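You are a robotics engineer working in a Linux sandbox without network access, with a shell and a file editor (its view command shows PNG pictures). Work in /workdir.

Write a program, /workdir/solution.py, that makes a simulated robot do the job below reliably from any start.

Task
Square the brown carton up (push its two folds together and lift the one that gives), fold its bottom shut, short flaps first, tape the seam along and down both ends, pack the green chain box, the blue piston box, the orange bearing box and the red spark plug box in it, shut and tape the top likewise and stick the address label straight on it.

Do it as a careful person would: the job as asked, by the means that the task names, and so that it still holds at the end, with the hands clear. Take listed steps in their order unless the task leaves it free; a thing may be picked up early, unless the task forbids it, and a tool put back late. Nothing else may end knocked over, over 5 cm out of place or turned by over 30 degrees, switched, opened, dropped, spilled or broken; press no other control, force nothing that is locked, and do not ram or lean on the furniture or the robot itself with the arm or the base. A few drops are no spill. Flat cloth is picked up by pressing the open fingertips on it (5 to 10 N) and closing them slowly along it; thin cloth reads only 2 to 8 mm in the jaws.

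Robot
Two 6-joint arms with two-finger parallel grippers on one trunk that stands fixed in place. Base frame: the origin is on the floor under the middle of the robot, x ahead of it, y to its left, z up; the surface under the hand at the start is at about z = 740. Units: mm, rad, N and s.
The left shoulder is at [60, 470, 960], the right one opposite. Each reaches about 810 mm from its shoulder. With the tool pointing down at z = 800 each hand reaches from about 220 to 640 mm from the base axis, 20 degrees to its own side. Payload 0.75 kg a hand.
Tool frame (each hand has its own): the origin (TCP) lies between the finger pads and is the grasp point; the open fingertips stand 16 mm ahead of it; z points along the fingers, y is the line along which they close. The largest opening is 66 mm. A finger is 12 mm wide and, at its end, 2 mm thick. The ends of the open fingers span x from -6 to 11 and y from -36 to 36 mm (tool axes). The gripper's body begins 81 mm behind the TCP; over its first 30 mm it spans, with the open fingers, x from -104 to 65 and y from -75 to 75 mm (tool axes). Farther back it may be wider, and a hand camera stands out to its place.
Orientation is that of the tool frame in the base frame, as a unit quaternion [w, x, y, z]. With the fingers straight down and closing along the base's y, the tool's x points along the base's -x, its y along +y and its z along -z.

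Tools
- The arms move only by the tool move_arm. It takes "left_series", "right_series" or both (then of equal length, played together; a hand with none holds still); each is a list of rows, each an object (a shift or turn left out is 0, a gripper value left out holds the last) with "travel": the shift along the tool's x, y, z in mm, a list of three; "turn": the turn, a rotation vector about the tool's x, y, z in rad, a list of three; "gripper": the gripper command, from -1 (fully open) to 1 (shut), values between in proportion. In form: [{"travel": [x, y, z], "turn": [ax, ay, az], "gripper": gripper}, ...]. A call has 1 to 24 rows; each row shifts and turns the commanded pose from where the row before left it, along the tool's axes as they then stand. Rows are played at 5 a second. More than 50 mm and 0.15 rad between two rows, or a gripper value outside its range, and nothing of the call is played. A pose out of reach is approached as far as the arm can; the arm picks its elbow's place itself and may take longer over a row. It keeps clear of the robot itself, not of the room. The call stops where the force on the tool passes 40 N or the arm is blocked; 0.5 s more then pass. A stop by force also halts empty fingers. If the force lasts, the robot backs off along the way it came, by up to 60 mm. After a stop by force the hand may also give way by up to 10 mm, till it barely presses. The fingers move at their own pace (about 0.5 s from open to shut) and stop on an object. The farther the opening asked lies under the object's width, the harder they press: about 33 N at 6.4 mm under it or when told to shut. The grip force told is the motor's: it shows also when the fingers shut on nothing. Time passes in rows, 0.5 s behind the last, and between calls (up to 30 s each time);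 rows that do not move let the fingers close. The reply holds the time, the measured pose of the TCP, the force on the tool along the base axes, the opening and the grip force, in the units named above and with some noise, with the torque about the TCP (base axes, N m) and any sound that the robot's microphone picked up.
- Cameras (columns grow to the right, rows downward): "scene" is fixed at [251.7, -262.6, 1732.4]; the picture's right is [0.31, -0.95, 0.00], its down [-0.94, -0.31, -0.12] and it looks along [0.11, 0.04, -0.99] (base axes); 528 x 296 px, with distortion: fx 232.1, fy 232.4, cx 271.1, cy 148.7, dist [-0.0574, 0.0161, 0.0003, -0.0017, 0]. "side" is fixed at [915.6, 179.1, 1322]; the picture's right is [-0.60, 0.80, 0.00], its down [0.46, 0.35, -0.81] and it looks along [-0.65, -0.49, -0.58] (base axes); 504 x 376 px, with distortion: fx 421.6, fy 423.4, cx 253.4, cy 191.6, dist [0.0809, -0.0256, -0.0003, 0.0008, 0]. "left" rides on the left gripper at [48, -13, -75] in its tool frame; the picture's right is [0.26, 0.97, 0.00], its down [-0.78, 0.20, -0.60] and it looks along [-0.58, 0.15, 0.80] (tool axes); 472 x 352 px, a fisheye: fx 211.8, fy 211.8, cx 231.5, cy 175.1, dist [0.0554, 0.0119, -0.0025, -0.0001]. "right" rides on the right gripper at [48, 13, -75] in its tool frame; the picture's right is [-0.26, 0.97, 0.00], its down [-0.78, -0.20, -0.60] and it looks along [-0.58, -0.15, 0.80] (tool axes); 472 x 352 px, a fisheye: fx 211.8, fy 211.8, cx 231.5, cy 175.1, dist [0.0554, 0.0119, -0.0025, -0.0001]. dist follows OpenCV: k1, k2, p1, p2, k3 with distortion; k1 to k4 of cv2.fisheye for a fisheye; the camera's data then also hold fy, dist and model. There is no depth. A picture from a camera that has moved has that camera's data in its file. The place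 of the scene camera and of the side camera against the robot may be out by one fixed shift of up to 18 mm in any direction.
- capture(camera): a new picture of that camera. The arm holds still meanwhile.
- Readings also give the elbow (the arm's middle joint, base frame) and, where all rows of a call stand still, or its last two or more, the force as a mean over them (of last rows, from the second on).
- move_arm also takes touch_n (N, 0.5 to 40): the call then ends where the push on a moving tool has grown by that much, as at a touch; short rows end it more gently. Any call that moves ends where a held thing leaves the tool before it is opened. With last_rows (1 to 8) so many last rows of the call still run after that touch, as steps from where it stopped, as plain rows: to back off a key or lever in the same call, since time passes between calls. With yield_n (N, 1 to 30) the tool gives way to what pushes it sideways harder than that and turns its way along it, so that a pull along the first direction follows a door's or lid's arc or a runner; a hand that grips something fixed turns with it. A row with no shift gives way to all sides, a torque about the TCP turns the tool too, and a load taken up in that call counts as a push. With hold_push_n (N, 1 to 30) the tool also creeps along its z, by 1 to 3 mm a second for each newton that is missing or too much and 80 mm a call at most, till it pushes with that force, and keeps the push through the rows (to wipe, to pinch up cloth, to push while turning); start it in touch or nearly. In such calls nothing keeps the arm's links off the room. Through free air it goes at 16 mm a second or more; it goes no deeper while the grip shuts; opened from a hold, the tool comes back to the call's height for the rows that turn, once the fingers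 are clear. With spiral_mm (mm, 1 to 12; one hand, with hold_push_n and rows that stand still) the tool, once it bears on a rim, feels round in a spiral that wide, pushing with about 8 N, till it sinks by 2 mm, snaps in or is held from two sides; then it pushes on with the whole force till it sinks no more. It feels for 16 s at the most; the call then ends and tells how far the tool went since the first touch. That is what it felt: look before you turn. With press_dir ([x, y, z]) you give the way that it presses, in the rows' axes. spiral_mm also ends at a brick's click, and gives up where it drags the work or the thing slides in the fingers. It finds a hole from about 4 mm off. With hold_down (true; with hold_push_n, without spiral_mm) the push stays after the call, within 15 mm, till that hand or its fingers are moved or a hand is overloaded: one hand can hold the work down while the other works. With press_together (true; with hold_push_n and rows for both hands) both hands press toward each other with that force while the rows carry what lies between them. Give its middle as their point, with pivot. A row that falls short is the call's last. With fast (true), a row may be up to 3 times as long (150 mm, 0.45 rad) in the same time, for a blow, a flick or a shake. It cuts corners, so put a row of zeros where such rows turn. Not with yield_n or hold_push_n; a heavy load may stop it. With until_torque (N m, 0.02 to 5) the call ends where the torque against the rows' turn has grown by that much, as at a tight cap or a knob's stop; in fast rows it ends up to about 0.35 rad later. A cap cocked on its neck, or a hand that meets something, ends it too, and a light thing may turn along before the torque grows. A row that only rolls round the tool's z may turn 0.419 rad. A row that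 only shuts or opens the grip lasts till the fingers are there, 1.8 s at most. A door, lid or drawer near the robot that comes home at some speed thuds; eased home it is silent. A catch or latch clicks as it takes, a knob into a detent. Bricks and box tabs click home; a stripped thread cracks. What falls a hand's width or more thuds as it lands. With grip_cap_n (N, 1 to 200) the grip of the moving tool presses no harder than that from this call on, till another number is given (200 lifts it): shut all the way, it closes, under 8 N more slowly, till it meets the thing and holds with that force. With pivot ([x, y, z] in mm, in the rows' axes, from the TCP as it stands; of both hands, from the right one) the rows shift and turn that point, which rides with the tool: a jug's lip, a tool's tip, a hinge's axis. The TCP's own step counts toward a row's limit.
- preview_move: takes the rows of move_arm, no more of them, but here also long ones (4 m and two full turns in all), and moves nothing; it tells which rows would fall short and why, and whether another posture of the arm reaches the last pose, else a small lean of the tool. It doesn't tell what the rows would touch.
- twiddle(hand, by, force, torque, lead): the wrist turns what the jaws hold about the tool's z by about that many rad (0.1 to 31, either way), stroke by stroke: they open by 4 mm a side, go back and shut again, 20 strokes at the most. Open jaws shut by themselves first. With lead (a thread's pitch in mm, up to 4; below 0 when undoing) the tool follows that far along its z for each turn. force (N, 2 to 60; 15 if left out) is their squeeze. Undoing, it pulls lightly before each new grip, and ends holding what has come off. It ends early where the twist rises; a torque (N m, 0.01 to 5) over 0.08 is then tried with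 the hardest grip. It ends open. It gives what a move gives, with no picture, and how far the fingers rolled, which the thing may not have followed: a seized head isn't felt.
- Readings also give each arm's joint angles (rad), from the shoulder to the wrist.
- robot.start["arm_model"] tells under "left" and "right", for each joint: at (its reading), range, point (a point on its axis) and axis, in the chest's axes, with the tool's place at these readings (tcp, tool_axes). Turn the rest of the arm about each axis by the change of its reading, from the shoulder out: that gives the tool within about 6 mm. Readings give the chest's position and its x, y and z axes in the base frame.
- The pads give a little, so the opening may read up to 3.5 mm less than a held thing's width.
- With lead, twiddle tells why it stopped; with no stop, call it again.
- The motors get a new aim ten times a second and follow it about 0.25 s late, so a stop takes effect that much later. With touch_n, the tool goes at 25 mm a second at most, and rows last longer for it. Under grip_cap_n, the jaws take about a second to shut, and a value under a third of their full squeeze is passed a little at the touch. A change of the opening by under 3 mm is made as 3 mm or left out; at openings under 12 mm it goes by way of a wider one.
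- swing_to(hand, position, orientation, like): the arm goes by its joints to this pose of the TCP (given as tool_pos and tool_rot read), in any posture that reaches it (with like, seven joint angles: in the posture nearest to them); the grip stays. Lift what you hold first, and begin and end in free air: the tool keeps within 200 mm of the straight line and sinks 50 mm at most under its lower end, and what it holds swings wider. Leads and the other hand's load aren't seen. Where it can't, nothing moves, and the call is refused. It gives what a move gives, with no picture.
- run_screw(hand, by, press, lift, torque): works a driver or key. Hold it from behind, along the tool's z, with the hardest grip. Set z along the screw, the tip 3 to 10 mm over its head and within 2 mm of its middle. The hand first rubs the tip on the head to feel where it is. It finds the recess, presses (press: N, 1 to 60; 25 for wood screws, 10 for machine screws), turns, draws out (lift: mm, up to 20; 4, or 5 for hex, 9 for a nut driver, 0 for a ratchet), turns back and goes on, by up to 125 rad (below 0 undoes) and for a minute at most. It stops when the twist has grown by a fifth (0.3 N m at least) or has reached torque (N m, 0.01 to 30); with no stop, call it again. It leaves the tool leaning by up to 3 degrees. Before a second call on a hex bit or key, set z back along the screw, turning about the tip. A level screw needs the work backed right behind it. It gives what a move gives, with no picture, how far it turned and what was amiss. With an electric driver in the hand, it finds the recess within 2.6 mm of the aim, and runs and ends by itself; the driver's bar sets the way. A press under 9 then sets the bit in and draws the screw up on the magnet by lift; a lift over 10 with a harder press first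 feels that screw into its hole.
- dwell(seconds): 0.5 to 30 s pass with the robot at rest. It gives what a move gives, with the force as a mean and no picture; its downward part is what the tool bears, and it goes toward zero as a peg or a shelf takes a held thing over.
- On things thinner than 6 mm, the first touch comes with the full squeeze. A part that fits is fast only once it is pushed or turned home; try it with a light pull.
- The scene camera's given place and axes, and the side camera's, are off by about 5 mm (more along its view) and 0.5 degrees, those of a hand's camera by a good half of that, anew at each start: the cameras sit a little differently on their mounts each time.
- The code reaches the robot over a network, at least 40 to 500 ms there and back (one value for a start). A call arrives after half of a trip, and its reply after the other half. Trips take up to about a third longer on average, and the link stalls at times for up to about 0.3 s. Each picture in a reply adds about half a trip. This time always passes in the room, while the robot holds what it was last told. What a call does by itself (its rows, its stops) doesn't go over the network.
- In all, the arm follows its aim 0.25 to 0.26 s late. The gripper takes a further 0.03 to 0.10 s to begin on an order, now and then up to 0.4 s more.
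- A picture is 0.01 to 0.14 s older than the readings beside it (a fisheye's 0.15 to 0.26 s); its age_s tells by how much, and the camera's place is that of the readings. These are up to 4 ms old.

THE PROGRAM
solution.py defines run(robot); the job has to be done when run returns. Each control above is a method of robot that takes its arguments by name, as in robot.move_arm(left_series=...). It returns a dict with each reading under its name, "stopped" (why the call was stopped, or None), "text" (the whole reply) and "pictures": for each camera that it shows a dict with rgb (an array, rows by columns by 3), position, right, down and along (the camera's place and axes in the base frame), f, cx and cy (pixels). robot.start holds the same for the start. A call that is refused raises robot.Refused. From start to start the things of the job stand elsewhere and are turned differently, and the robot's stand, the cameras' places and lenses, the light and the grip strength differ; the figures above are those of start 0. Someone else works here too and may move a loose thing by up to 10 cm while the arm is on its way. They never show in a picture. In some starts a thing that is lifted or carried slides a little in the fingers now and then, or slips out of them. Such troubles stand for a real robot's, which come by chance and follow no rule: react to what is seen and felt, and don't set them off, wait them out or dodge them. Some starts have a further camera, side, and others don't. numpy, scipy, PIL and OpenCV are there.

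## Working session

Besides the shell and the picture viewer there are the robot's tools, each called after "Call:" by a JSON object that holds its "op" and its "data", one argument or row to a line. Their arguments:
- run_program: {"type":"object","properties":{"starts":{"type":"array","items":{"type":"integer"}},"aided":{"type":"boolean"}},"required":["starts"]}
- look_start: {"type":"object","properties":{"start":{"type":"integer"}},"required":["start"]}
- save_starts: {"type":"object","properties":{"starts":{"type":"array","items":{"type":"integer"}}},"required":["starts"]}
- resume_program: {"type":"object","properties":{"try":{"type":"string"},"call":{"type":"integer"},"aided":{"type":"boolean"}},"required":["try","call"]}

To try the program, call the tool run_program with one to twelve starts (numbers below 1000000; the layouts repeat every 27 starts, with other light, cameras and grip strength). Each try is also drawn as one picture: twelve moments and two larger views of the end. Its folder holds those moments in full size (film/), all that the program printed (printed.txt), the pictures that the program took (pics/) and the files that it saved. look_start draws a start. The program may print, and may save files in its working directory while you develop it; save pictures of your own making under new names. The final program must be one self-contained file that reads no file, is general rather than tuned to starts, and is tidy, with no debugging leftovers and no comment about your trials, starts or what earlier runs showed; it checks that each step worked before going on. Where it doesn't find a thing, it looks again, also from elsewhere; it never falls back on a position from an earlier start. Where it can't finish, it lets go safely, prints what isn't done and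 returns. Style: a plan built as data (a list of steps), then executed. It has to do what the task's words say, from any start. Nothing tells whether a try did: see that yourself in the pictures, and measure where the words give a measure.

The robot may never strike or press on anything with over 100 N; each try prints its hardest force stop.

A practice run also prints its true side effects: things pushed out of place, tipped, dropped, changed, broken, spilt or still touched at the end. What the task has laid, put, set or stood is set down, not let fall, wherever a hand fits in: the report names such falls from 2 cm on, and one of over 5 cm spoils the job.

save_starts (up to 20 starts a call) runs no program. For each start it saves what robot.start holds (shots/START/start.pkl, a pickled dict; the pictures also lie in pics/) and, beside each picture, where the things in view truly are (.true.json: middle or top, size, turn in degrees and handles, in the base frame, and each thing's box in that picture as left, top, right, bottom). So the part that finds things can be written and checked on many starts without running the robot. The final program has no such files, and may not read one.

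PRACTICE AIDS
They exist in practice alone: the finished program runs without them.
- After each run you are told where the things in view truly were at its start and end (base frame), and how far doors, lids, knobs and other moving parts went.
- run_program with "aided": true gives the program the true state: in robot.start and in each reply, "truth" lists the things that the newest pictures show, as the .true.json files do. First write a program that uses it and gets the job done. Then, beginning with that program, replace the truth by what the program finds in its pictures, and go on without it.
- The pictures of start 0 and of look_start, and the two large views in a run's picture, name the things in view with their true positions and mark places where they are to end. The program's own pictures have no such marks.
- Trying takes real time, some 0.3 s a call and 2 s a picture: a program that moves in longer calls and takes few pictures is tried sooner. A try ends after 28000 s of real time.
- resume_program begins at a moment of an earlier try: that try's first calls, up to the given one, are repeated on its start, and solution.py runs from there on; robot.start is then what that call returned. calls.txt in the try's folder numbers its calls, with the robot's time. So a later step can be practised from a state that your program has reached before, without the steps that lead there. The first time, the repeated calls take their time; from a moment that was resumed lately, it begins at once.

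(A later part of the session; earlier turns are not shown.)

```bash
cd /workdir; cat dev/lib.py; cat dev/bot.py
```

```text
import numpy as np, cv2, pickle, os
from scipy.spatial.transform import Rotation as Rot
X,Y,Z=np.eye(3)
SIDE={'right':1,'left':-1}
def unit(v):
    v=np.asarray(v,float); return v/np.linalg.norm(v)
def rot(axis,a): return Rot.from_rotvec(unit(axis)*a).as_matrix()
def rv(R): return Rot.from_matrix(R).as_rotvec()
def quat(R):
    x,y,z,w=Rot.from_matrix(R).as_quat(); return [float(w),float(x),float(y),float(z)]
def unquat(q): return Rot.from_quat([q[1],q[2],q[3],q[0]]).as_matrix()
def pose(p,R=np.eye(3)):
    T=np.eye(4); T[:3,:3]=R; T[:3,3]=p; return T
def inv(T): return pose(-T[:3,:3].T@T[:3,3],T[:3,:3].T)
def frame(z,x=None,y=None):
    z=unit(z)
    if x is None: x=np.cross(y,z)
    x=np.asarray(x,float); x=unit(x-z*(x@z))
    return np.column_stack([x,np.cross(z,x),z])
def shift(T,d):
    T=T.copy(); T[:3,3]+=d; return T
def between(A,B,t): return pose(A[:3,3]*(1-t)+B[:3,3]*t, A[:3,:3]@Rot.from_rotvec(rv(A[:3,:3].T@B[:3,:3])*t).as_matrix())
def rx(a): c,s=np.cos(a),np.sin(a); return np.array([[1,0,0],[0,c,-s],[0,s,c]])
def ry(a): c,s=np.cos(a),np.sin(a); return np.array([[c,0,s],[0,1,0],[-s,0,c]])
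def rz(a): c,s=np.cos(a),np.sin(a); return np.array([[c,-s,0],[s,c,0],[0,0,1]])
LO=np.array([-3.054,-1.815,0.035,-3.054,-1.8326,-3.054]); HI=np.array([3.054,1.2217,3.1067,3.054,2.199,3.054])
FLANGE=np.array([[0,0,1.],[0,1,0],[-1,0,0]])
def chain(hand,q):
    s=SIDE[hand]; S=np.array([60,-470*s,960.])
    R1=rz(s*q[0]); R2=R1@ry(q[1]); E=S+R2@[60,0,300.]
    R3=R2@ry(q[2]-np.pi/2); W=E+R3@[300.,0,0]
    R4=R3@rx(s*q[3]); R5=R4@ry(q[4]); R6=R5@rx(s*q[5])
    T=pose(W+R6@[200.,0,0],R6@FLANGE)
    axes=[s*Z,R1[:,1],R1[:,1],s*R3[:,0],R4[:,1],s*R5[:,0]]
    return T,[S,S,E,W,W,W],axes
def fk(hand,q): return chain(hand,q)[0]
def jac(hand,q):
    T,pts,axes=chain(hand,q)
    return np.array([np.r_[np.cross(a,T[:3,3]-p),a] for p,a in zip(pts,axes)]).T
def ik(hand,T):
    s=SIDE[hand]; w=T[:3,3]-200*T[:3,2]-[60,-470*s,960.]
    a=np.arctan2(w[1],w[0]); r=np.hypot(w[0],w[1]); d=np.linalg.norm(w); L=np.hypot(60,300)
    if d>=L+300: return []
    up=np.arctan2(w[2],r)+np.arccos(np.clip((L*L+d*d-9e4)/(2*L*d),-1,1))
    fo=np.arctan2(w[2],r)-np.arccos(np.clip((9e4+d*d-L*L)/(600*d),-1,1))
    q2=np.arctan2(300,60)-up; q3=np.pi/2-q2-fo
    M=(rz(a)@ry(-fo)).T@T[:3,:3]@FLANGE.T
    out=[]
    for sg in (1,-1):
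        b=sg*np.arccos(np.clip(M[0,0],-1,1))
        q=np.array([s*a,q2,q3,s*np.arctan2(sg*M[1,0],-sg*M[2,0]),b,s*np.arctan2(sg*M[0,1],sg*M[0,2])])
        if np.all(q>=LO) and np.all(q<=HI): out.append(q)
    return out
def camT(hand):
    s=SIDE[hand]
    C=np.column_stack([[-0.2588*s,0.9659,0],[-0.7755,-0.2078*s,-0.5962],[-0.5759,-0.1543*s,0.8028]])
    return pose([48,13*s,-75.],Rot.from_matrix(C).as_matrix())
def lookpose(hand,campos,target,up):
    a=unit(np.array(target,float)-campos); d=-np.array(up,float); d=unit(d-a*(d@a))
    return pose(campos,np.column_stack([np.cross(d,a),d,a]))@inv(camT(hand))
class Cam:
    def __init__(s,p,T=None):
        s.rgb=p.get('rgb'); s.fish=p.get('model')=='fisheye'
        s.T=pose(p['position'],Rot.from_matrix(np.column_stack([p['right'],p['down'],p['along']])).as_matrix()) if T is None else T
        s.f=np.array([p['f'],p.get('fy',p['f'])]); s.c=np.array([p['cx'],p['cy']]); s.k=np.array(p['dist'],float)
    def proj(s,P,T=None):
        T=s.T if T is None else T
        Q=(np.asarray(P,float)-T[:3,3])@T[:3,:3]; k=s.k
        if s.fish:
            r=np.hypot(Q[...,0],Q[...,1])+1e-9; t=np.arctan2(r,Q[...,2]); t2=t*t
            d=t*(1+t2*(k[0]+t2*(k[1]+t2*(k[2]+t2*k[3]))))/r
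            return Q[...,:2]*d[...,None]*s.f+s.c
        x=Q[...,0]/Q[...,2]; y=Q[...,1]/Q[...,2]; r2=x*x+y*y; g=1+r2*(k[0]+r2*(k[1]+r2*k[4]))
        return np.stack([x*g+2*k[2]*x*y+k[3]*(r2+2*x*x),y*g+k[2]*(r2+2*y*y)+2*k[3]*x*y],-1)*s.f+s.c
    def rays(s,uv):
        m=(np.asarray(uv,float)-s.c)/s.f; k=s.k
        if s.fish:
            d=np.hypot(m[...,0],m[...,1])+1e-9; t=d.copy()
            for _ in range(12):
                t2=t*t; t=d/(1+t2*(k[0]+t2*(k[1]+t2*(k[2]+t2*k[3]))))
            Q=np.concatenate([m*(np.sin(t)/d)[...,None],np.cos(t)[...,None]],-1)
        else:
            x,y=m[...,0],m[...,1]
            for _ in range(12):
                r2=x*x+y*y; g=1+r2*(k[0]+r2*(k[1]+r2*k[4]))
                x,y=(m[...,0]-2*k[2]*x*y-k[3]*(r2+2*x*x))/g,(m[...,1]-k[2]*(r2+2*y*y)-2*k[3]*x*y)/g
            Q=np.stack([x,y,np.ones_like(x)],-1); Q/=np.linalg.norm(Q,axis=-1,keepdims=True)
        return Q@s.T[:3,:3].T
    def at(s,uv,z):
        d=s.rays(uv); return s.T[:3,3]+d*((z-s.T[2,3])/d[...,2])[...,None]
    def ortho(s,x0,x1,y0,y1,z,res=1.):
        xs=np.arange(x1,x0,-res); ys=np.arange(y1,y0,-res)
        P=np.stack(np.broadcast_arrays(xs[:,None],ys[None,:],float(z)),-1)
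        uv=s.proj(P).astype(np.float32)
        return cv2.remap(s.rgb,uv[...,0],uv[...,1],cv2.INTER_CUBIC)
class Bot:
    def __init__(s,robot):
        s.robot=robot; s.T={}; s.q={}; s.F={}; s.M={}; s.w={}; s.gf={}; s.hist=[]; s.pics=[]; s.truth={}
        s.logf=open('log.txt','w')
        s.take(robot.start); s.cmd={h:s.T[h].copy() for h in SIDE}
    def log(s,*a):
        print(*[np.round(x,2) if isinstance(x,(np.ndarray,float)) else x for x in a],file=s.logf,flush=True)
    def take(s,r):
        s.r=r
        if 'left_tool_pos' in r:
            s.clock=r['clock']
            for h in SIDE:
                s.T[h]=pose(r[h+'_tool_pos'],unquat(r[h+'_tool_rot'])); s.q[h]=np.delete(np.array(r[h+'_joint angles']),2)
                s.F[h]=np.array(r.get(h+'_mean force',r[h+'_wrist_force'])); s.M[h]=np.array(r[h+'_ft_torque']); s.w[h]=r[h+'_grip_width']; s.gf[h]=r[h+'_finger_force']
        if r.get('truth'):
            t=r['truth']; t=t['things'] if isinstance(t,dict) else t
            s.truth.update({x['name']:x for x in t}); s.fresh={x['name']:x for x in t}
        return r
    def note(s,what,hands):
        r=s.r; extra=[l for l in r['text'].split('\n') if not any(k in l for k in ['_tool_','_wrist_force','_ft_torque','_grip_width','_finger_force','_joint angles','_elbow','chest ','clock','joints allow','_mean force'])]
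        s.log('%.1f'%s.clock,what,*extra)
        for h in hands:
            s.log('    ',h,s.T[h][:3,3],'err',s.T[h][:3,3]-s.cmd[h][:3,3],'rot',np.degrees(rv(s.T[h][:3,:3]@s.cmd[h][:3,:3].T)).round(1),'F',s.F[h],'w',s.w[h],s.gf[h])
            s.hist.append((h,what,s.cmd[h].copy(),s.T[h].copy(),s.q[h].copy(),s.F[h].copy(),s.M[h].copy(),r['stopped']))
    def swing(s,h,T,like=None):
        kw={} if like is None else dict(like=np.insert(like,2,0).tolist())
        s.take(s.robot.swing_to(hand=h,position=T[:3,3].tolist(),orientation=quat(T[:3,:3]),**kw))
        s.cmd[h]=T.copy(); s.note('swing',[h])
    def move(s,left=None,right=None,grip=None,step=40.,turn=0.14,hold=0,**kw):
        ways={h:(w if isinstance(w,list) else [w]) for h,w in (('left',left),('right',right)) if w is not None}
        grip=grip or {}
        for h in grip: ways.setdefault(h,[s.cmd[h]]*max([1]+[len(w) for w in ways.values()]))
        seq={h:[s.cmd[h]] for h in ways}
        for k in range(len(next(iter(ways.values())))):
            A={h:seq[h][-1] for h in ways}
            n=max(max(np.linalg.norm(ways[h][k][:3,3]-A[h][:3,3])/step,np.linalg.norm(rv(A[h][:3,:3].T@ways[h][k][:3,:3]))/turn) for h in ways)
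            n=max(1,int(np.ceil(n-1e-6)))
            for h in ways: seq[h]+=[between(A[h],ways[h][k],(i+1)/n) for i in range(n)]
        for h in ways: seq[h]+=[seq[h][-1]]*hold
        N=len(seq[h])-1
        for i in range(0,N,24):
            j=min(N,i+24); args={}
            for h in ways:
                rows=[]
                for k in range(i,j):
                    D=inv(seq[h][k])@seq[h][k+1]; row=dict(travel=D[:3,3].round(4).tolist(),turn=rv(D[:3,:3]).round(6).tolist())
                    if h in grip: row['gripper']=float(grip[h])
                    rows.append(row)
                args[h+'_series']=rows
            off={h:s.cmd[h]@inv(s.T[h]) for h in ways}
            r=s.take(s.robot.move_arm(**args,**kw))
            for h in ways: s.cmd[h]=seq[h][j]
            s.note('move',list(ways))
            if r['stopped']:
                s.log('STOPPED',r['stopped'])
                for h in ways: s.cmd[h]=off[h]@s.T[h]
                break
        return r
    def goto(s,n=2,**kw):
        s.move(**kw)
        for _ in range(n):
            s.move(**{h:pose(s.cmd[h][:3,3]+kw[h][:3,3]-s.T[h][:3,3],kw[h][:3,:3]@s.T[h][:3,:3].T@s.cmd[h][:3,:3]) for h in SIDE if h in kw})
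    def grip(s,h,g,**kw): return s.move(grip={h:g},hold=1,**kw)
    def cap(s,c,name=''):
        r=s.take(s.robot.capture(camera=c)); p=r['pictures'][c]
        s.pics.append(dict(cam=c,name=name,pic=p,T={h:s.T[h].copy() for h in SIDE},q=dict(s.q),w=dict(s.w),truth=getattr(s,'fresh',None),clock=s.clock))
        return Cam(p)
    def state(s):
        t=s.fresh
        s.log('  TRUTH',*['%s:%s'%(k[13:].replace(' flap','').replace(' ','_'),v['now']) for k,v in sorted(t.items()) if 'now' in v])
        for k in ('brown carton','brown carton inside','red tape gun','address label'):
            if k in t: s.log('     ',k,{a:b for a,b in t[k].items() if a not in ('name','box')})
    def dump(s): pickle.dump(dict(hist=s.hist,pics=s.pics),open('dump.pkl','wb'))
from vis import *
D=np.radians
import time; T0=time.time()
FRICTION=np.array([5.0,11.5,10.0,4.0,2.5,5.0])/1000
GIVE=np.array([13.0,4.0,3.7,12.0,4.5,12.0])/1000
def sag(hand,q):
    T,pts,ax=chain(hand,q)
    lift=lambda j,V: np.cross(ax[j],V)[2]/1e6
    up,fore,tool=pts[2]-pts[1],pts[3]-pts[2],100*T[:3,2]-12*T[:3,0]
    return np.array([0,lift(1,44*up+44*fore+33*tool),lift(2,30*fore+30*tool),lift(3,70*tool),lift(4,56*tool),lift(5,60*tool)])
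def tip(p,z,x=None,y=None):
    R=frame(z,x,y); return pose(np.array(p,float)-16*R[:,2],R)
def margin(h,path,q,off=0):
    m=9
    for A,B in zip(path,path[1:]+path[-1:]):
        n=1+int(max(np.linalg.norm(A[:3,3]-B[:3,3])/30,np.linalg.norm(rv(A[:3,:3].T@B[:3,:3]))/0.1))
        for t in np.arange(n)/n:
            S=ik(h,between(A,B,t))
            if not S: return -1
            p=min(S,key=lambda p:np.abs(p-q).max())
            if np.abs(p-q).max()>0.6: return -0.5
            q=p; m=min(m,(q-off-LO).min(),(HI-q+off).min(),abs(q[4]))
    return m
def best(h,path,off=0):
    return max([(-2,None)]+[(margin(h,path,q,off)-0.001*abs(q[3]),q) for q in ik(h,path[0]) if q[4]>0],key=lambda e:e[0])
class Unreachable(Exception): pass
class Bot2(Bot):
    def __init__(s,robot,start=None,resume=None):
        s.offs={h:np.zeros(6) for h in SIDE}
        if start is not None:
            C=pickle.load(open('/workdir/dev/cal.pkl','rb')); s.offs={h:C[start,h][:6] for h in SIDE}
        Bot.__init__(s,robot)
        s.sign={h:np.zeros(6) for h in SIDE}; s.aim={h:s.q[h]+s.offs[h] for h in SIDE}; s.push={h:np.zeros(3) for h in SIDE}
        s.qc={h:s.q[h].copy() for h in SIDE}; s.states=[]; s.ncall=0; s.rec=[]
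        if resume:
            st=[x for x in pickle.load(open('/workdir/runs/%s/dump.pkl'%resume[0],'rb'))['states'] if x['n']<=resume[1]][-1]
            for k in ('cmd','sign','aim','push','qc','truth','mem'): setattr(s,k,st[k])
            s.ncall=resume[1]
        else: s.mem={}
    def take(s,r):
        s.ncall=getattr(s,'ncall',0)+1
        return Bot.take(s,r)
    def keep(s):
        import copy
        s.states.append(copy.deepcopy(dict(n=s.ncall,**{k:getattr(s,k) for k in ('cmd','sign','aim','push','qc','truth','mem')})))
    def dump(s): pickle.dump(dict(hist=s.hist,pics=s.pics,states=s.states,rec=s.rec),open('dump.pkl','wb'))
    def at(s,h): return fk(h,s.q[h]+s.offs[h])
    def goal(s,h): return fk(h,s.aim[h])
    def solve(s,h,T,near):
        S=ik(h,T)
        if not S: raise Unreachable('%s %s'%(h,T[:3,3].round()))
        return min(S,key=lambda q:np.abs(q-near).max())
    def order(s,h,q,sign,push):
        r=q-s.offs[h]
        R=fk(h,r)[:3,:3]; w,com,nose=s.mem.get('load'+h,(0,np.zeros(3),np.zeros(3)))
        W=np.r_[push+w*Z,np.cross(R@nose,push)+np.cross(R@com,w*Z)]
        return r+sag(h,r)+FRICTION*sign+GIVE*(jac(h,r).T@W)/1000
    def report(s,what,hands):
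        r=s.r; extra=[l for l in r['text'].split('\n') if not any(k in l for k in ['_tool_','_wrist_force','_ft_torque','_grip_width','_finger_force','_joint angles','_elbow','chest ','clock','joints allow','_mean force','stops so far'])]
        o=[]
        for h in hands:
            A=s.at(h); o.append('%s tip %s e%s F%s w%.1f'%(h[0].upper(),(A[:3,3]+16*A[:3,2]).round().astype(int),(A[:3,3]-s.goal(h)[:3,3]).round().astype(int),s.F[h].round().astype(int),s.w[h]))
            s.rec.append((h,what,s.qc[h].copy(),s.q[h].copy(),s.sign[h].copy(),s.push[h].copy(),s.F[h].copy(),s.M[h].copy(),s.ncall))
        s.log('#%d %.0fs/%.0f'%(s.ncall,s.clock,time.time()-T0),what,*o,*[e[:150] for e in extra]); s.keep()
    def swing(s,h,T,ahead=(),**kw):
        m,q=best(h,[T]+list(ahead),s.offs[h])
        if m<0.02: raise Unreachable('%s %s %.2f'%(h,T[:3,3].round(),m))
        n=1+int(np.abs(q-s.aim[h]).max()/0.04)
        s.move(**{h:[fk(h,s.aim[h]+(q-s.aim[h])*(i+1)/n) for i in range(n)][::-1][::2][::-1]},step=45,turn=0.14,push={h:np.zeros(3)},name='swing',**kw)
    def move(s,left=None,right=None,grip=None,push=None,step=30.,turn=0.11,hold=0,name='move',ramp=3,**kw):
        ways={h:(w if isinstance(w,list) else [w]) for h,w in (('left',left),('right',right)) if w is not None}
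        grip=grip or {}; push=push or {}
        for h in list(grip)+list(push): ways.setdefault(h,[s.goal(h)]*max([1]+[len(w) for w in ways.values()]))
        seq={h:[s.goal(h)] for h in ways}
        for k in range(len(next(iter(ways.values())))):
            A={h:seq[h][-1] for h in ways}
            n=max(max(np.linalg.norm(ways[h][k][:3,3]-A[h][:3,3])/step,np.linalg.norm(rv(A[h][:3,:3].T@ways[h][k][:3,:3]))/turn) for h in ways)
            n=max(1,int(np.ceil(n-1e-6)))
            for h in ways: seq[h]+=[between(A[h],ways[h][k],(i+1)/n) for i in range(n)]
        P={}
        for h in ways:
            q=s.aim[h]; sg=s.sign[h]; P[h]=[(q,sg,s.qc[h],s.cmd[h])]; p0=s.push[h]; s.push[h]=np.array(push.get(h,s.push[h]),float)
            for k,T in enumerate(seq[h][1:]+[seq[h][-1]]*hold):
                f=min(1,(k+1)/min(ramp,len(seq[h])-1+hold))
                q2=s.solve(h,T,q); sg=np.clip(sg+(q2-q)/0.002,-1,1); q=q2; qc=s.order(h,q,sg,p0+(s.push[h]-p0)*f); P[h].append((q,sg,qc,fk(h,qc)))
        k=0
        while k<len(P[h])-1:
            if any(np.linalg.norm(P[g][k][3][:3,3]-P[g][k+1][3][:3,3])>48 or np.linalg.norm(rv(P[g][k][3][:3,:3].T@P[g][k+1][3][:3,:3]))>.145 for g in ways):
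                for g in ways:
                    m=[(x+y)/2 for x,y in zip(P[g][k][:3],P[g][k+1][:3])]; P[g].insert(k+1,(*m,fk(g,m[2])))
            else: k+=1
        N=len(P[h])-1
        for i in range(0,N,24):
            j=min(N,i+24); args={}
            for h in ways:
                rows=[]
                for k in range(i,j):
                    d=inv(P[h][k][3])@P[h][k+1][3]; row=dict(travel=d[:3,3].round(4).tolist(),turn=rv(d[:3,:3]).round(6).tolist())
                    if h in grip: row['gripper']=float(grip[h])
                    rows.append(row)
                args[h+'_series']=rows
            r=s.take(s.robot.move_arm(**args,**kw))
            for h in ways: s.aim[h],s.sign[h],s.qc[h],s.cmd[h]=P[h][j]
            s.report(name,list(ways))
            if r['stopped'] or 'out of reach' in r['text']: raise RuntimeError('stopped')
        return r
    def by(s,h,d,**kw): return s.move(**{h:shift(s.goal(h),d)},**kw)
    def state(s,cam='scene',name=''):
        s.cap(cam,name); t=s.fresh
        ab=lambda k:''.join(w[0] for w in k.split()[2:] if w!='flap').upper()
        o=['%s:%d'%(ab(k),v['now']) for k,v in sorted(t.items()) if 'now' in v]
        for k in ('brown carton','brown carton inside','red tape gun'):
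            if k in t: o.append('| %s %s y%s t%s'%(k.split()[-1],[int(x) for x in t[k].get('centre',t[k].get('top'))],t[k].get('yaw'),t[k].get('tilt')))
        s.log('   pic%d'%(len(s.pics)-1),name,*o)
def runner(go,**kw):
    def run(robot):
        import traceback
        b=Bot2(robot,**kw)
        try: go(b)
        except Exception: b.log(traceback.format_exc()[-200:])
        b.dump()
    return run
def gunpose(t):
    c=np.array(t['centre']); h=np.array(t['handles'][0]); yaw=D(t['yaw']); tilt=D(t['tilt'])
    return c,h
ROLLER=np.array([141.5,-50.5,0])
def gunat(p,travel,psi):
    up=Z*np.cos(D(psi))+travel*np.sin(D(psi)); a=-up; c=np.cross(Z,travel); R=np.column_stack([a,np.cross(c,a),c])
    return pose(p-R@ROLLER,R)
def about(c,R): return pose(c,R)@pose(-np.asarray(c,float))
def rim(b,near=150,z=908):
    t=b.truth['brown carton']; yaw=t['yaw']; c=np.array(t['centre']); ins=np.array(b.truth['brown carton inside']['top'])
    if os.getcwd()=='/tmp/dry' and abs(np.cos(D(yaw-near)))<.9: return pose([400,-110,z],rz(D(near)))
    u=rz(D(yaw))[:,0]; a=b.truth['brown carton left wall']['now']; p=ins+u*70*np.cos(D(a))
    if np.cos(D(yaw-near))<0: yaw+=180
    return pose([p[0],p[1],z],rz(D(yaw)))
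g=lambda w:1-2*w/66
def stroke(b,K,axis,ks,force=0,swing=False,opening=60):
    W={};P={}
    for h,s in (('left',1),('right',-1)):
        o=K[:3,0]*s if axis=='t' else -K[:3,1]*s; hinge=K[:3,3]+(o*100 if axis=='t' else o*72+Z*4); W[h]=[]
        for phi,r,off,tl,tr in ks:
            a=D(phi); e=-o*np.sin(a)+Z*np.cos(a); m=o*np.cos(a)+Z*np.sin(a); tl=D(tl if s>0 else tr)
            az=rz(D(100))[:,0] if (h,axis)==('left','w') else o
            W[h].append(tip(hinge+e*r+m*off,-az*np.sin(tl)-Z*np.cos(tl),x=-az))
        P[h]=-m*force
    if swing:
        for h in ('right','left'): b.swing(h,W[h][0],W[h][1:],grip={h:g(opening if axis=='t' else 0)})
    else: b.move(**W,push=P,step=10,hold=1,ramp=5)
def roller(b,K):
    """true roller (t,w,z) and twist of the gun in the grip"""
    b.cap('scene'); G=b.at('right')@inv(b.mem['H']); c=(inv(G)@np.r_[b.truth['red tape gun']['centre'],1])[:3]; p=b.mem['H'][:3,3]*[1,1,0]
    d=np.arctan2(*(c-p)[1::-1])-np.arctan2(*(-p)[1::-1]); r=inv(K)@G@np.r_[c+rz(d)@ROLLER,1]
    b.log('      roller',r[:3].round(),'twist %.1f'%np.degrees(d),'c',c.round())
```

```bash
cd /workdir; cat dev/util.py dev/vis.py dev/truecam.py dev/cal.py dev/dry.py dev/exp_flip.py dev/l dev/s; for r in 012 018 019 033; do echo "=== $r"; cat runs/${r}_*/solution.py; done
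```

```text
import pickle, json, numpy as np, cv2
from PIL import Image
def load(n): return pickle.load(open(f'/workdir/shots/{n}/start.pkl','rb'))
def truth(n):
    import glob
    d={}
    for f in glob.glob(f'/workdir/shots/{n}/pics/*.true.json'):
        for t in json.load(open(f))['things']: d.setdefault(t['name'],t)
    return d
def save(name,img,s=1):
    if s!=1: img=cv2.resize(img,None,fx=s,fy=s,interpolation=cv2.INTER_CUBIC)
    Image.fromarray(img).save('/workdir/v/'+name+'.png')
def grid(imgs,cols):
    h=max(i.shape[0] for i in imgs); w=max(i.shape[1] for i in imgs)
    rows=(len(imgs)+cols-1)//cols
    G=np.zeros((rows*h,cols*w,3),np.uint8)
    for k,i in enumerate(imgs):
        G[k//cols*h:k//cols*h+i.shape[0],k%cols*w:k%cols*w+i.shape[1]]=i
    return G
import glob,sys
def last(): return sorted(glob.glob('/workdir/runs/*'))[-1]
def dump(run=None): return pickle.load(open((run or last())+'/dump.pkl','rb'))
def show(name='a',cols=3,s=1,sel=None,run=None,cam=None,crop=None,flip=False):
    P=dump(run)['pics']; idx=[i for i in (range(len(P)) if sel is None else sel) if cam is None or P[i]['cam'] in cam]
    ims=[]
    for i in idx:
        im=P[i]['pic']['rgb'].copy()
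        if flip and P[i]['cam'] in ('left','right'): im=im[::-1,::-1].copy()
        if crop: im=im[crop[1]:crop[3],crop[0]:crop[2]].copy()
        if s!=1: im=cv2.resize(im,None,fx=s,fy=s,interpolation=cv2.INTER_CUBIC if s>1 else cv2.INTER_AREA)
        cv2.putText(im,'%d %s'%(i,P[i]['name']),(3,14),0,0.5,(255,255,0),1); ims.append(im)
    save(name,grid(ims,cols))
from lib import *
def lab(rgb,blur=0.7):
    im=cv2.cvtColor(rgb.astype(np.float32)/255,cv2.COLOR_RGB2Lab)
    return cv2.GaussianBlur(im,(0,0),blur)
def sample(im,uv):
    uv=np.asarray(uv,np.float32); sh=uv.shape[:-1]; n=int(np.prod(sh)); m=-(-n//512)*512
    f=np.zeros((m,2),np.float32); f[:n]=uv.reshape(-1,2)
    o=cv2.remap(im,f.reshape(-1,512,2),None,cv2.INTER_LINEAR,borderMode=cv2.BORDER_CONSTANT)
    return o.reshape(m,-1)[:n].reshape(sh+im.shape[2:])
def box_edges(T,size,eye):
    s=np.asarray(size,float)/2; e=(eye-T[:3,3])@T[:3,:3]; out=[]
    for a in range(3):
        b,c=(a+1)%3,(a+2)%3
        for i in (-1,1):
            for j in (-1,1):
                if i*e[b]>s[b] or j*e[c]>s[c]:
                    p=np.zeros((2,3)); p[:,a]=[-s[a],s[a]]; p[:,b]=i*s[b]; p[:,c]=j*s[c]; out.append(p@T[:3,:3].T+T[:3,3])
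    return out
def dots(segs,step):
    P=[];D=[]
    for a,b in segs:
        L=np.linalg.norm(b-a); n=max(1,int(L/step)); t=(np.arange(n)+.5)/n
        P.append(a+(b-a)*t[:,None]); D.append(np.tile((b-a)/L,(n,1)))
    return np.concatenate(P),np.concatenate(D)
def normals(cam,P,D,T=None):
    uv=cam.proj(P,T); t=cam.proj(P+D,T)-uv; t/=np.linalg.norm(t,axis=-1,keepdims=True)+1e-9
    return uv,np.stack([-t[...,1],t[...,0]],-1)
def draw(cam,segs,T=None,col=(0,255,255),im=None,s=1):
    im=cv2.resize(cam.rgb,None,fx=s,fy=s,interpolation=cv2.INTER_CUBIC) if im is None else im
    for a,b in segs:
        uv=(cam.proj(np.linspace(a,b,12),T)+.5)*s-.5
        cv2.polylines(im,[(uv*16).clip(-1e5,1e5).astype(np.int32)],False,col,1,cv2.LINE_AA,4)
    return im
from util import *; from vis import *
from scipy.optimize import least_squares
np.set_printoptions(suppress=True,precision=2,linewidth=200)
def scene_edges(tr,eye,carton=True):
    S=[]
    for k,t in tr.items():
        if k.endswith(' box'): S+=box_edges(pose(t['centre'],rz(np.radians(t['yaw']))),t['size'],eye)
        if k=='address label': S+=box_edges(pose(t['centre'],rz(np.radians(t['yaw']))),[76,114,0.01],eye)
        if k=='brown carton' and carton:
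            T=pose(t['centre'],rz(np.radians(t['yaw'])))
            for a,b in [((-100,120,4),(240,120,8)),((-100,-120,4),(240,-120,8)),((-100,-120,4),(-100,120,4)),((240,-120,8),(240,120,8)),((40,50,9),(40,120,9)),((40,-50,9),(40,-120,9))]:
                S.append(np.array([a,b],float)@T[:3,:3].T+T[:3,3])
    return S
def truecam(pic,tr,carton=True):
    c=Cam(pic); L=lab(c.rgb); S=scene_edges(tr,c.T[:3,3],carton); P,D=dots(S,5)
    dark=cv2.dilate(((L[...,0]<25)&(np.hypot(L[...,1],L[...,2])<8)).astype(np.uint8),np.ones((5,5)))
    ok=(1-dark).astype(np.float32); ok[:2]=0; ok[-2:]=0; ok[:,:2]=0; ok[:,-2:]=0
    G=np.dstack([cv2.Sobel(L,-1,1,0,ksize=1),cv2.Sobel(L,-1,0,1,ksize=1)])*ok[...,None]/2
    def T(x): return c.T@pose(x[:3]*200,Rot.from_rotvec(x[3:]).as_matrix())
    def resp(uv,n):
        gx=sample(G[...,:3].copy(),uv); gy=sample(G[...,3:].copy(),uv)
        g=np.linalg.norm(gx*n[...,:1]+gy*n[...,1:],axis=-1); return g/(g+4)
    best=(-1,None)
    g=np.radians(np.arange(-6,6.1,0.6)); 
    for rzv in np.radians(np.arange(-5,5.1,1.25)):
        for a in g:
            xs=[np.array([0,0,0,a,b,rzv]) for b in g]
            un=[normals(c,P[::2],D[::2],T(x)) for x in xs]
            sc=resp(np.array([u[0] for u in un]),np.array([u[1] for u in un])).sum(1); k=sc.argmax()
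            if sc[k]>best[0]: best=(sc[k],xs[k])
    x=best[1]
    for r in (6,5,4,3,2,2):
        uv,n=normals(c,P,D,T(x)); o=np.arange(-r,r+.1,.25)
        R=resp(uv[:,None]+n[:,None]*o[None,:,None],n[:,None]); R=R/(1-R)*np.exp(-o**2/(2*r*r)); k=R.argmax(1); w=R.max(1); w=np.clip(w,0,1.5)*((k>0)&(k<len(o)-1))
        tg=uv+n*o[k][:,None]
        s=least_squares(lambda x:np.r_[((c.proj(P,T(x))-tg)*n).sum(1)*w,x[:3]*10],x,loss='cauchy',f_scale=0.7); x=s.x
    return T(x),S,(w>0.5).sum(),np.median(np.abs(s.fun[:-3][w>0.5]))
if __name__=='__main__':
  out={};ims=[]
  for run in ['../runs/006_start19','../runs/006_start5']:
    tr={}
    for p in dump(run)['pics']: tr.update(p['truth'])
    for i,p in enumerate(dump(run)['pics']):
        Tc,S,n,e=truecam(p['pic'],tr); c=Cam(p['pic'])
        h=p['cam']; Tt=Tc@inv(inv(p['T'][h])@c.T); D=inv(p['T'][h])@Tt
        out[run,i]=(h,p['q'][h],p['T'][h],Tt,n,e)
        if i%4==0:
            print(h,p['q'][h],'dpos',(Tt[:3,3]-p['T'][h][:3,3]).round(1),'drot tool',np.degrees(rv(D[:3,:3])).round(1),n,e.round(2))
        if i%15==0: ims.append(draw(c,S,Tc,im=draw(c,S,col=(255,0,255))))
  pickle.dump(out,open('truecam.pkl','wb')); save('a',grid(ims,3))
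from util import *; from vis import *
from scipy.optimize import least_squares
O=pickle.load(open('truecam.pkl','rb')); C={}
for run in ['../runs/006_start19','../runs/006_start5']:
  for hand in SIDE:
    E=[v for (r,i),v in O.items() if r==run and v[0]==hand and v[4]>300]
    def err(A,B): return np.r_[A[:3,3]-B[:3,3],250*rv(A[:3,:3]@B[:3,:3].T)]/2.5
    def res(x):
        r=[err(T@inv(fk(h,q))@fk(h,q+x[:6])@pose(x[6:9],Rot.from_rotvec(x[9:12]).as_matrix()),Tt) for h,q,T,Tt,_,_ in E]
        return np.r_[np.ravel(r),x[:6]/0.04,x[6:9]/2,x[9:]/0.005]
    x=least_squares(res,np.zeros(12),loss='soft_l1').x; C[int(run.split('start')[1]),hand]=x; print(np.degrees(x[:6]).round(1),x[6:9].round(1),np.degrees(x[9:]).round(1))
pickle.dump(C,open('cal.pkl','wb'))
"""kinematic dry run of solution.py (dev): python3 dev/dry.py"""
import sys,os,re,pickle; sys.path.insert(0,'/workdir/dev'); sys.path.insert(0,'/workdir')
from bot import *
import util
src=open('/workdir/solution.py').read(); m=re.search(r"resume=\('(\w+)',(\d+)\)",src); start=int(re.search(r"start=(\d+)",src).group(1))
class Fake:
    class Refused(Exception): pass
    def __init__(s):
        st=util.load(start); s.pic=st['pictures']; s.q={h:np.delete(np.array(st[h+'_joint angles']),2) for h in SIDE}; s.truth=util.truth(start); s.t=0
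        if m:
            x=[x for x in pickle.load(open('/workdir/runs/%s/dump.pkl'%m.group(1),'rb'))['states'] if x['n']<=int(m.group(2))][-1]
            s.q={h:x['qc'][h].copy() for h in SIDE}; s.truth=x['truth']
        s.T={h:fk(h,s.q[h]) for h in SIDE}; s.start=s.reply()
    def reply(s,text=''):
        r=dict(clock=s.t,text=text,stopped=None,truth=list(s.truth.values()),pictures=s.pic)
        for h in SIDE: r.update({h+'_tool_pos':s.T[h][:3,3],h+'_tool_rot':quat(s.T[h][:3,:3]),h+'_joint angles':np.insert(s.q[h],2,0),h+'_wrist_force':np.zeros(3),h+'_ft_torque':np.zeros(3),h+'_grip_width':0,h+'_finger_force':0})
        return r
    def capture(s,camera): return s.reply()
    def dwell(s,seconds): return s.reply()
    def move_arm(s,**kw):
        text=''
        for h in SIDE:
            for r in kw.get(h+'_series',[]):
                assert np.linalg.norm(r['travel'])<50 and np.linalg.norm(r['turn'])<.15,(h,r)
                s.T[h]=s.T[h]@pose(r['travel'],Rot.from_rotvec(r['turn']).as_matrix()); S=ik(h,s.T[h]); q=min(S,key=lambda q:np.abs(q-s.q[h]).max()) if S else None
                if q is None or np.abs(q-s.q[h]).max()>0.8: text='out of reach %s %s'%(h,s.q[h].round(2))
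                else: s.q[h]=q
        s.t+=.2*max(len(kw.get(h+'_series',[])) for h in SIDE)+1
        return s.reply(text)
os.makedirs('/tmp/dry',exist_ok=True); os.chdir('/tmp/dry')
import solution; solution.run(Fake())
L=open('log.txt').read().split('\n'); print('\n'.join(l[:200] for l in L[-int(sys.argv[1]) if len(sys.argv)>1 else -5:]))
import sys; sys.path.insert(0,'/workdir/dev')
from bot import *
def go(b):
    b.state(); A0=shift(rim(b),-Z*62); A=pose([400,-110,846],rz(D(170))); S=pose([400,-100,925],rz(D(175))); E=pose([391,-125,808],rz(D(160))); F=10
    az=rz(D(90))[:,0]
    L=lambda C,d=0:tip((C@[0,-74-d,0,1])[:3],-az*np.sin(D(55))-Z*np.cos(D(55)),x=az)
    def R(C,th,al,d=0):
        Q=ry(D(-th)); al=D(al); return C@tip([0,74+d,0],Q@(-Y*np.cos(al)-Z*np.sin(al)),y=Q@X)
    def do(part,F):
        w=part[-1][0][:3,1]
        b.move(left=[L(k[0]) for k in part],right=[R(*k) for k in part],push={'left':w*F,'right':-w*F},ramp=4,step=10,hold=1); b.state()
    do([(between(A0,A,k),0,62) for k in (.25,.5,.75,1)],6)
    do([(A,0,45),(A,0,30)],3); do([(A,0,30)],F)
    ks=[(shift(A,Z*30),0,30),(shift(A,Z*60),0,30),(S,0,30)]+[(S,th,30*np.cos(D(th))) for th in range(15,181,15)]+[(between(S,shift(E,Z*50),k),180,-30-5*k) for k in (.5,1)]+[(E,180,-35)]
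    for part in [ks[i:i+1] for i in (0,1,2)]+[ks[i:i+2] for i in range(3,17,2)]+[ks[17:]]:
        do(part,F)
        if abs(b.truth['brown carton']['centre'][2]-part[-1][0][2,3])>40: return
    b.state('side')
    b.move(push={'left':Z*0,'right':Z*0},hold=3); b.state(); b.log(b.fresh)
run=runner(go,start=19,resume=('041_start19',202))
#!/bin/bash
d=${2:-$(ls -d /workdir/runs/* | tail -1)}; echo $d; tail -n ${1:-60} $d/log.txt | cut -c1-220; date +%T
#!/bin/bash
rm -f /workdir/v/a.png; /workdir/dev/l ${1:-40}; cd /workdir/dev; python3 -c "
from util import *
show(${2:-cam=['side']})" 2>&1 | tail -1
=== 012
import sys; sys.path.insert(0,'/workdir/dev')
from bot import *
def go(b):
    u=-Y; o=np.array([405,-80,740.])
    def corner(a,h,t,s):
        T=tip(o+u*a+Z*h,s*u*np.sin(t)-Z*np.cos(t),x=-s*u); return shift(T,4*T[:3,0])
    L=lambda a,h,t=D(18):corner(a,h,t,1)
    R=lambda a,h,t=D(20):corner(a,h,t,-1)
    arc=lambda th:R(100+140*np.cos(D(th)),140*np.sin(D(th))-4)
    b.move(right=[arc(22),arc(30),arc(40)],push={'left':u*12,'right':-u*12},step=8,hold=1); b.state()
    b.move(right=[arc(50),arc(60)],left=[L(-100,5,D(32)),L(-100,6,D(45))],push={'left':u*5,'right':-u*5},step=8,hold=1); b.state()
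    b.move(right=[arc(75),arc(90)],step=8,hold=1); b.state()
    b.move(push={'left':u*0,'right':u*0},hold=1); b.state()
    b.move(right=R(170,130),step=8); b.state(); b.take(b.robot.dwell(seconds=5)); b.state('side')
    b.move(left=L(-104,35,D(65)),step=8,hold=1)
    for th in (95,105,115):
        b.move(right=[R(110,125),R(100+140*np.cos(D(th)),125,D(35))],step=10,hold=1); b.state()
        b.move(right=R(160,125),step=15); b.state()
    b.state('side')
run=runner(go,start=19,resume=('011_start19',18))
=== 018
import sys; sys.path.insert(0,'/workdir/dev')
from bot import *
u=-Y; v=X; o=np.array([404,-79,740.])
def P(p,e,s=1):
    return pose(p,frame(v*np.cos(D(e))-Z*np.sin(D(e)),x=s*u))
def go(b):
    b.grip('right',1)
    b.move(right=P([360,-189,1000],42),step=20); b.state('side')
    b.move(right=P([400,-189,1010],90),step=20); b.state('side')
    b.move(right=P([420,-189,970],90),step=10); b.state('side')
    b.move(right=P([420,-189,960],90),step=10); b.state('side')
    b.grip('right',-1); b.state('side')
    b.by('right',Z*80); b.state('side')
run=runner(go,start=19,resume=('017_start19',31))
=== 019
import sys; sys.path.insert(0,'/workdir/dev')
from bot import *
u=-Y; n=X; A=np.array([317,21,946.])
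def P(p,s,t=35):
    return pose(p,frame(s*u*np.sin(D(t))-Z*np.cos(D(t)),x=s*u))
g=lambda w:1-2*w/66
L=lambda d=0*Z:P(A+u*45+d,1)
R=lambda th,d=0*Z:P(A+u*(155+140*np.cos(D(th)))+n*140*np.sin(D(th))+d,-1)
def go(b):
    b.swing('left',L(Z*90),[L(),L(Z*40)]); b.swing('right',R(44,Z*90),[R(44),R(141)])
    b.move(left=L(Z*60),right=R(44,Z*60),grip={'left':g(30),'right':g(30)},hold=2)
    b.move(left=L(),right=R(44),step=15,hold=1); b.state('side')
    b.move(grip={'left':1,'right':1},hold=2)
    b.move(left=L(Z*50),right=R(44,Z*50)); b.state('side')
    for ths in ((60,75,90),(105,120),(130,141),(125,110,90)):
        b.move(right=[R(t,Z*50) for t in ths],step=20,hold=1); b.state('side')
    b.move(left=L(),right=R(90),step=15,hold=1); b.state('side')
    b.move(grip={'right':g(30)},hold=2); b.by('right',Z*80); b.state('side')
run=runner(go,start=19,resume=('018_start19',43))
=== 033
import sys; sys.path.insert(0,'/workdir/dev')
from bot import *
u=-Y; n=X; A=np.array([317,21,946.])
def P(p,s,t=35):
    return pose(p,frame(s*u*np.sin(D(t))-Z*np.cos(D(t)),x=s*u))
g=lambda w:1-2*w/66
L=lambda d=0*Z:P(A+u*45+d,1)
R=lambda th,d=0*Z:P(A+u*(155+140*np.cos(D(th)))+n*140*np.sin(D(th))+d,-1)
def go(b):
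    b.move(right=[R(t,Z*50) for t in (146,151)],step=20,hold=1); b.state()
    b.move(right=[R(t,Z*50) for t in (140,125,110,90)],step=20,hold=1)
    b.move(left=L(Z*20),right=R(90,Z*20),step=10,hold=1); b.state()
    b.move(grip={'right':g(20),'left':g(20)},hold=2); b.move(left=shift(b.goal('left'),Z*50),right=shift(b.goal('right'),Z*50)); b.by('left',Y*150+Z*30); b.state()
    K=rim(b,-90); c=K[:3,3]; k0=np.degrees(rv(K[:3,:3])[2])
    T=K@pose([0,-72,55],frame(-Z,x=-X))
    way=[shift(T,Z*20)]+[shift(about(c,rz(D((-30-k0)*k)))@T,Z*20+k*(np.array([395,-110,908])-c)) for k in np.linspace(.2,1,5)]
    b.swing('right',shift(T,Z*70),[T]+way,grip={'right':0}); b.move(right=T,step=12,hold=1); b.grip('right',1)
    b.move(right=way,step=15,hold=1)
    b.by('right',-Z*19,step=8,hold=1)
    b.move(grip={'right':0},hold=2); b.by('right',Z*70); b.state()
    K=rim(b); b.log(K[:3,3])
    def F(s,d,h,tl):
        return K@tip([s*(97-d),0,h],[-s*np.sin(D(tl)),0,-np.cos(D(tl))],x=[-s,0,0])
    def both(*ks): return dict(left=[F(1,d,h,tl) for d,h,tl,tr in ks],right=[F(-1,d,h,tr) for d,h,tl,tr in ks])
    ks=[(-35,100,25,-15),(-35,58,25,-8),(-5,58,25,0),(22,56,25,0),(34,42,20,0),(36,15,15,0),(30,0,15,0),(28,-22,15,0)]
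    W=both(*ks); t=K[:3,0]
    for h in ('right','left'): b.swing(h,W[h][0],W[h][1:],grip={h:g(60)})
    b.move(**both(*ks[1:3]),step=15); b.state(); b.move(**both(*ks[3:5]),push={'left':-3*t-2*Z,'right':3*t-2*Z},step=8,hold=1); b.state()
    b.move(**both(ks[5]),push={h:-Z*6 for h in SIDE},step=8,hold=1); b.state()
    b.move(grip={'left':1,'right':1},hold=2)
    b.move(**both(*ks[6:]),push={h:-Z*10 for h in SIDE},step=8,hold=1); b.state(); b.state('side')
    b.move(**both(ks[6],(20,100,25,-5)),push={h:-Z*0 for h in SIDE},step=15,hold=1); b.state(); b.state('side')
run=runner(go,start=19,resume=('019_start19',57))
```

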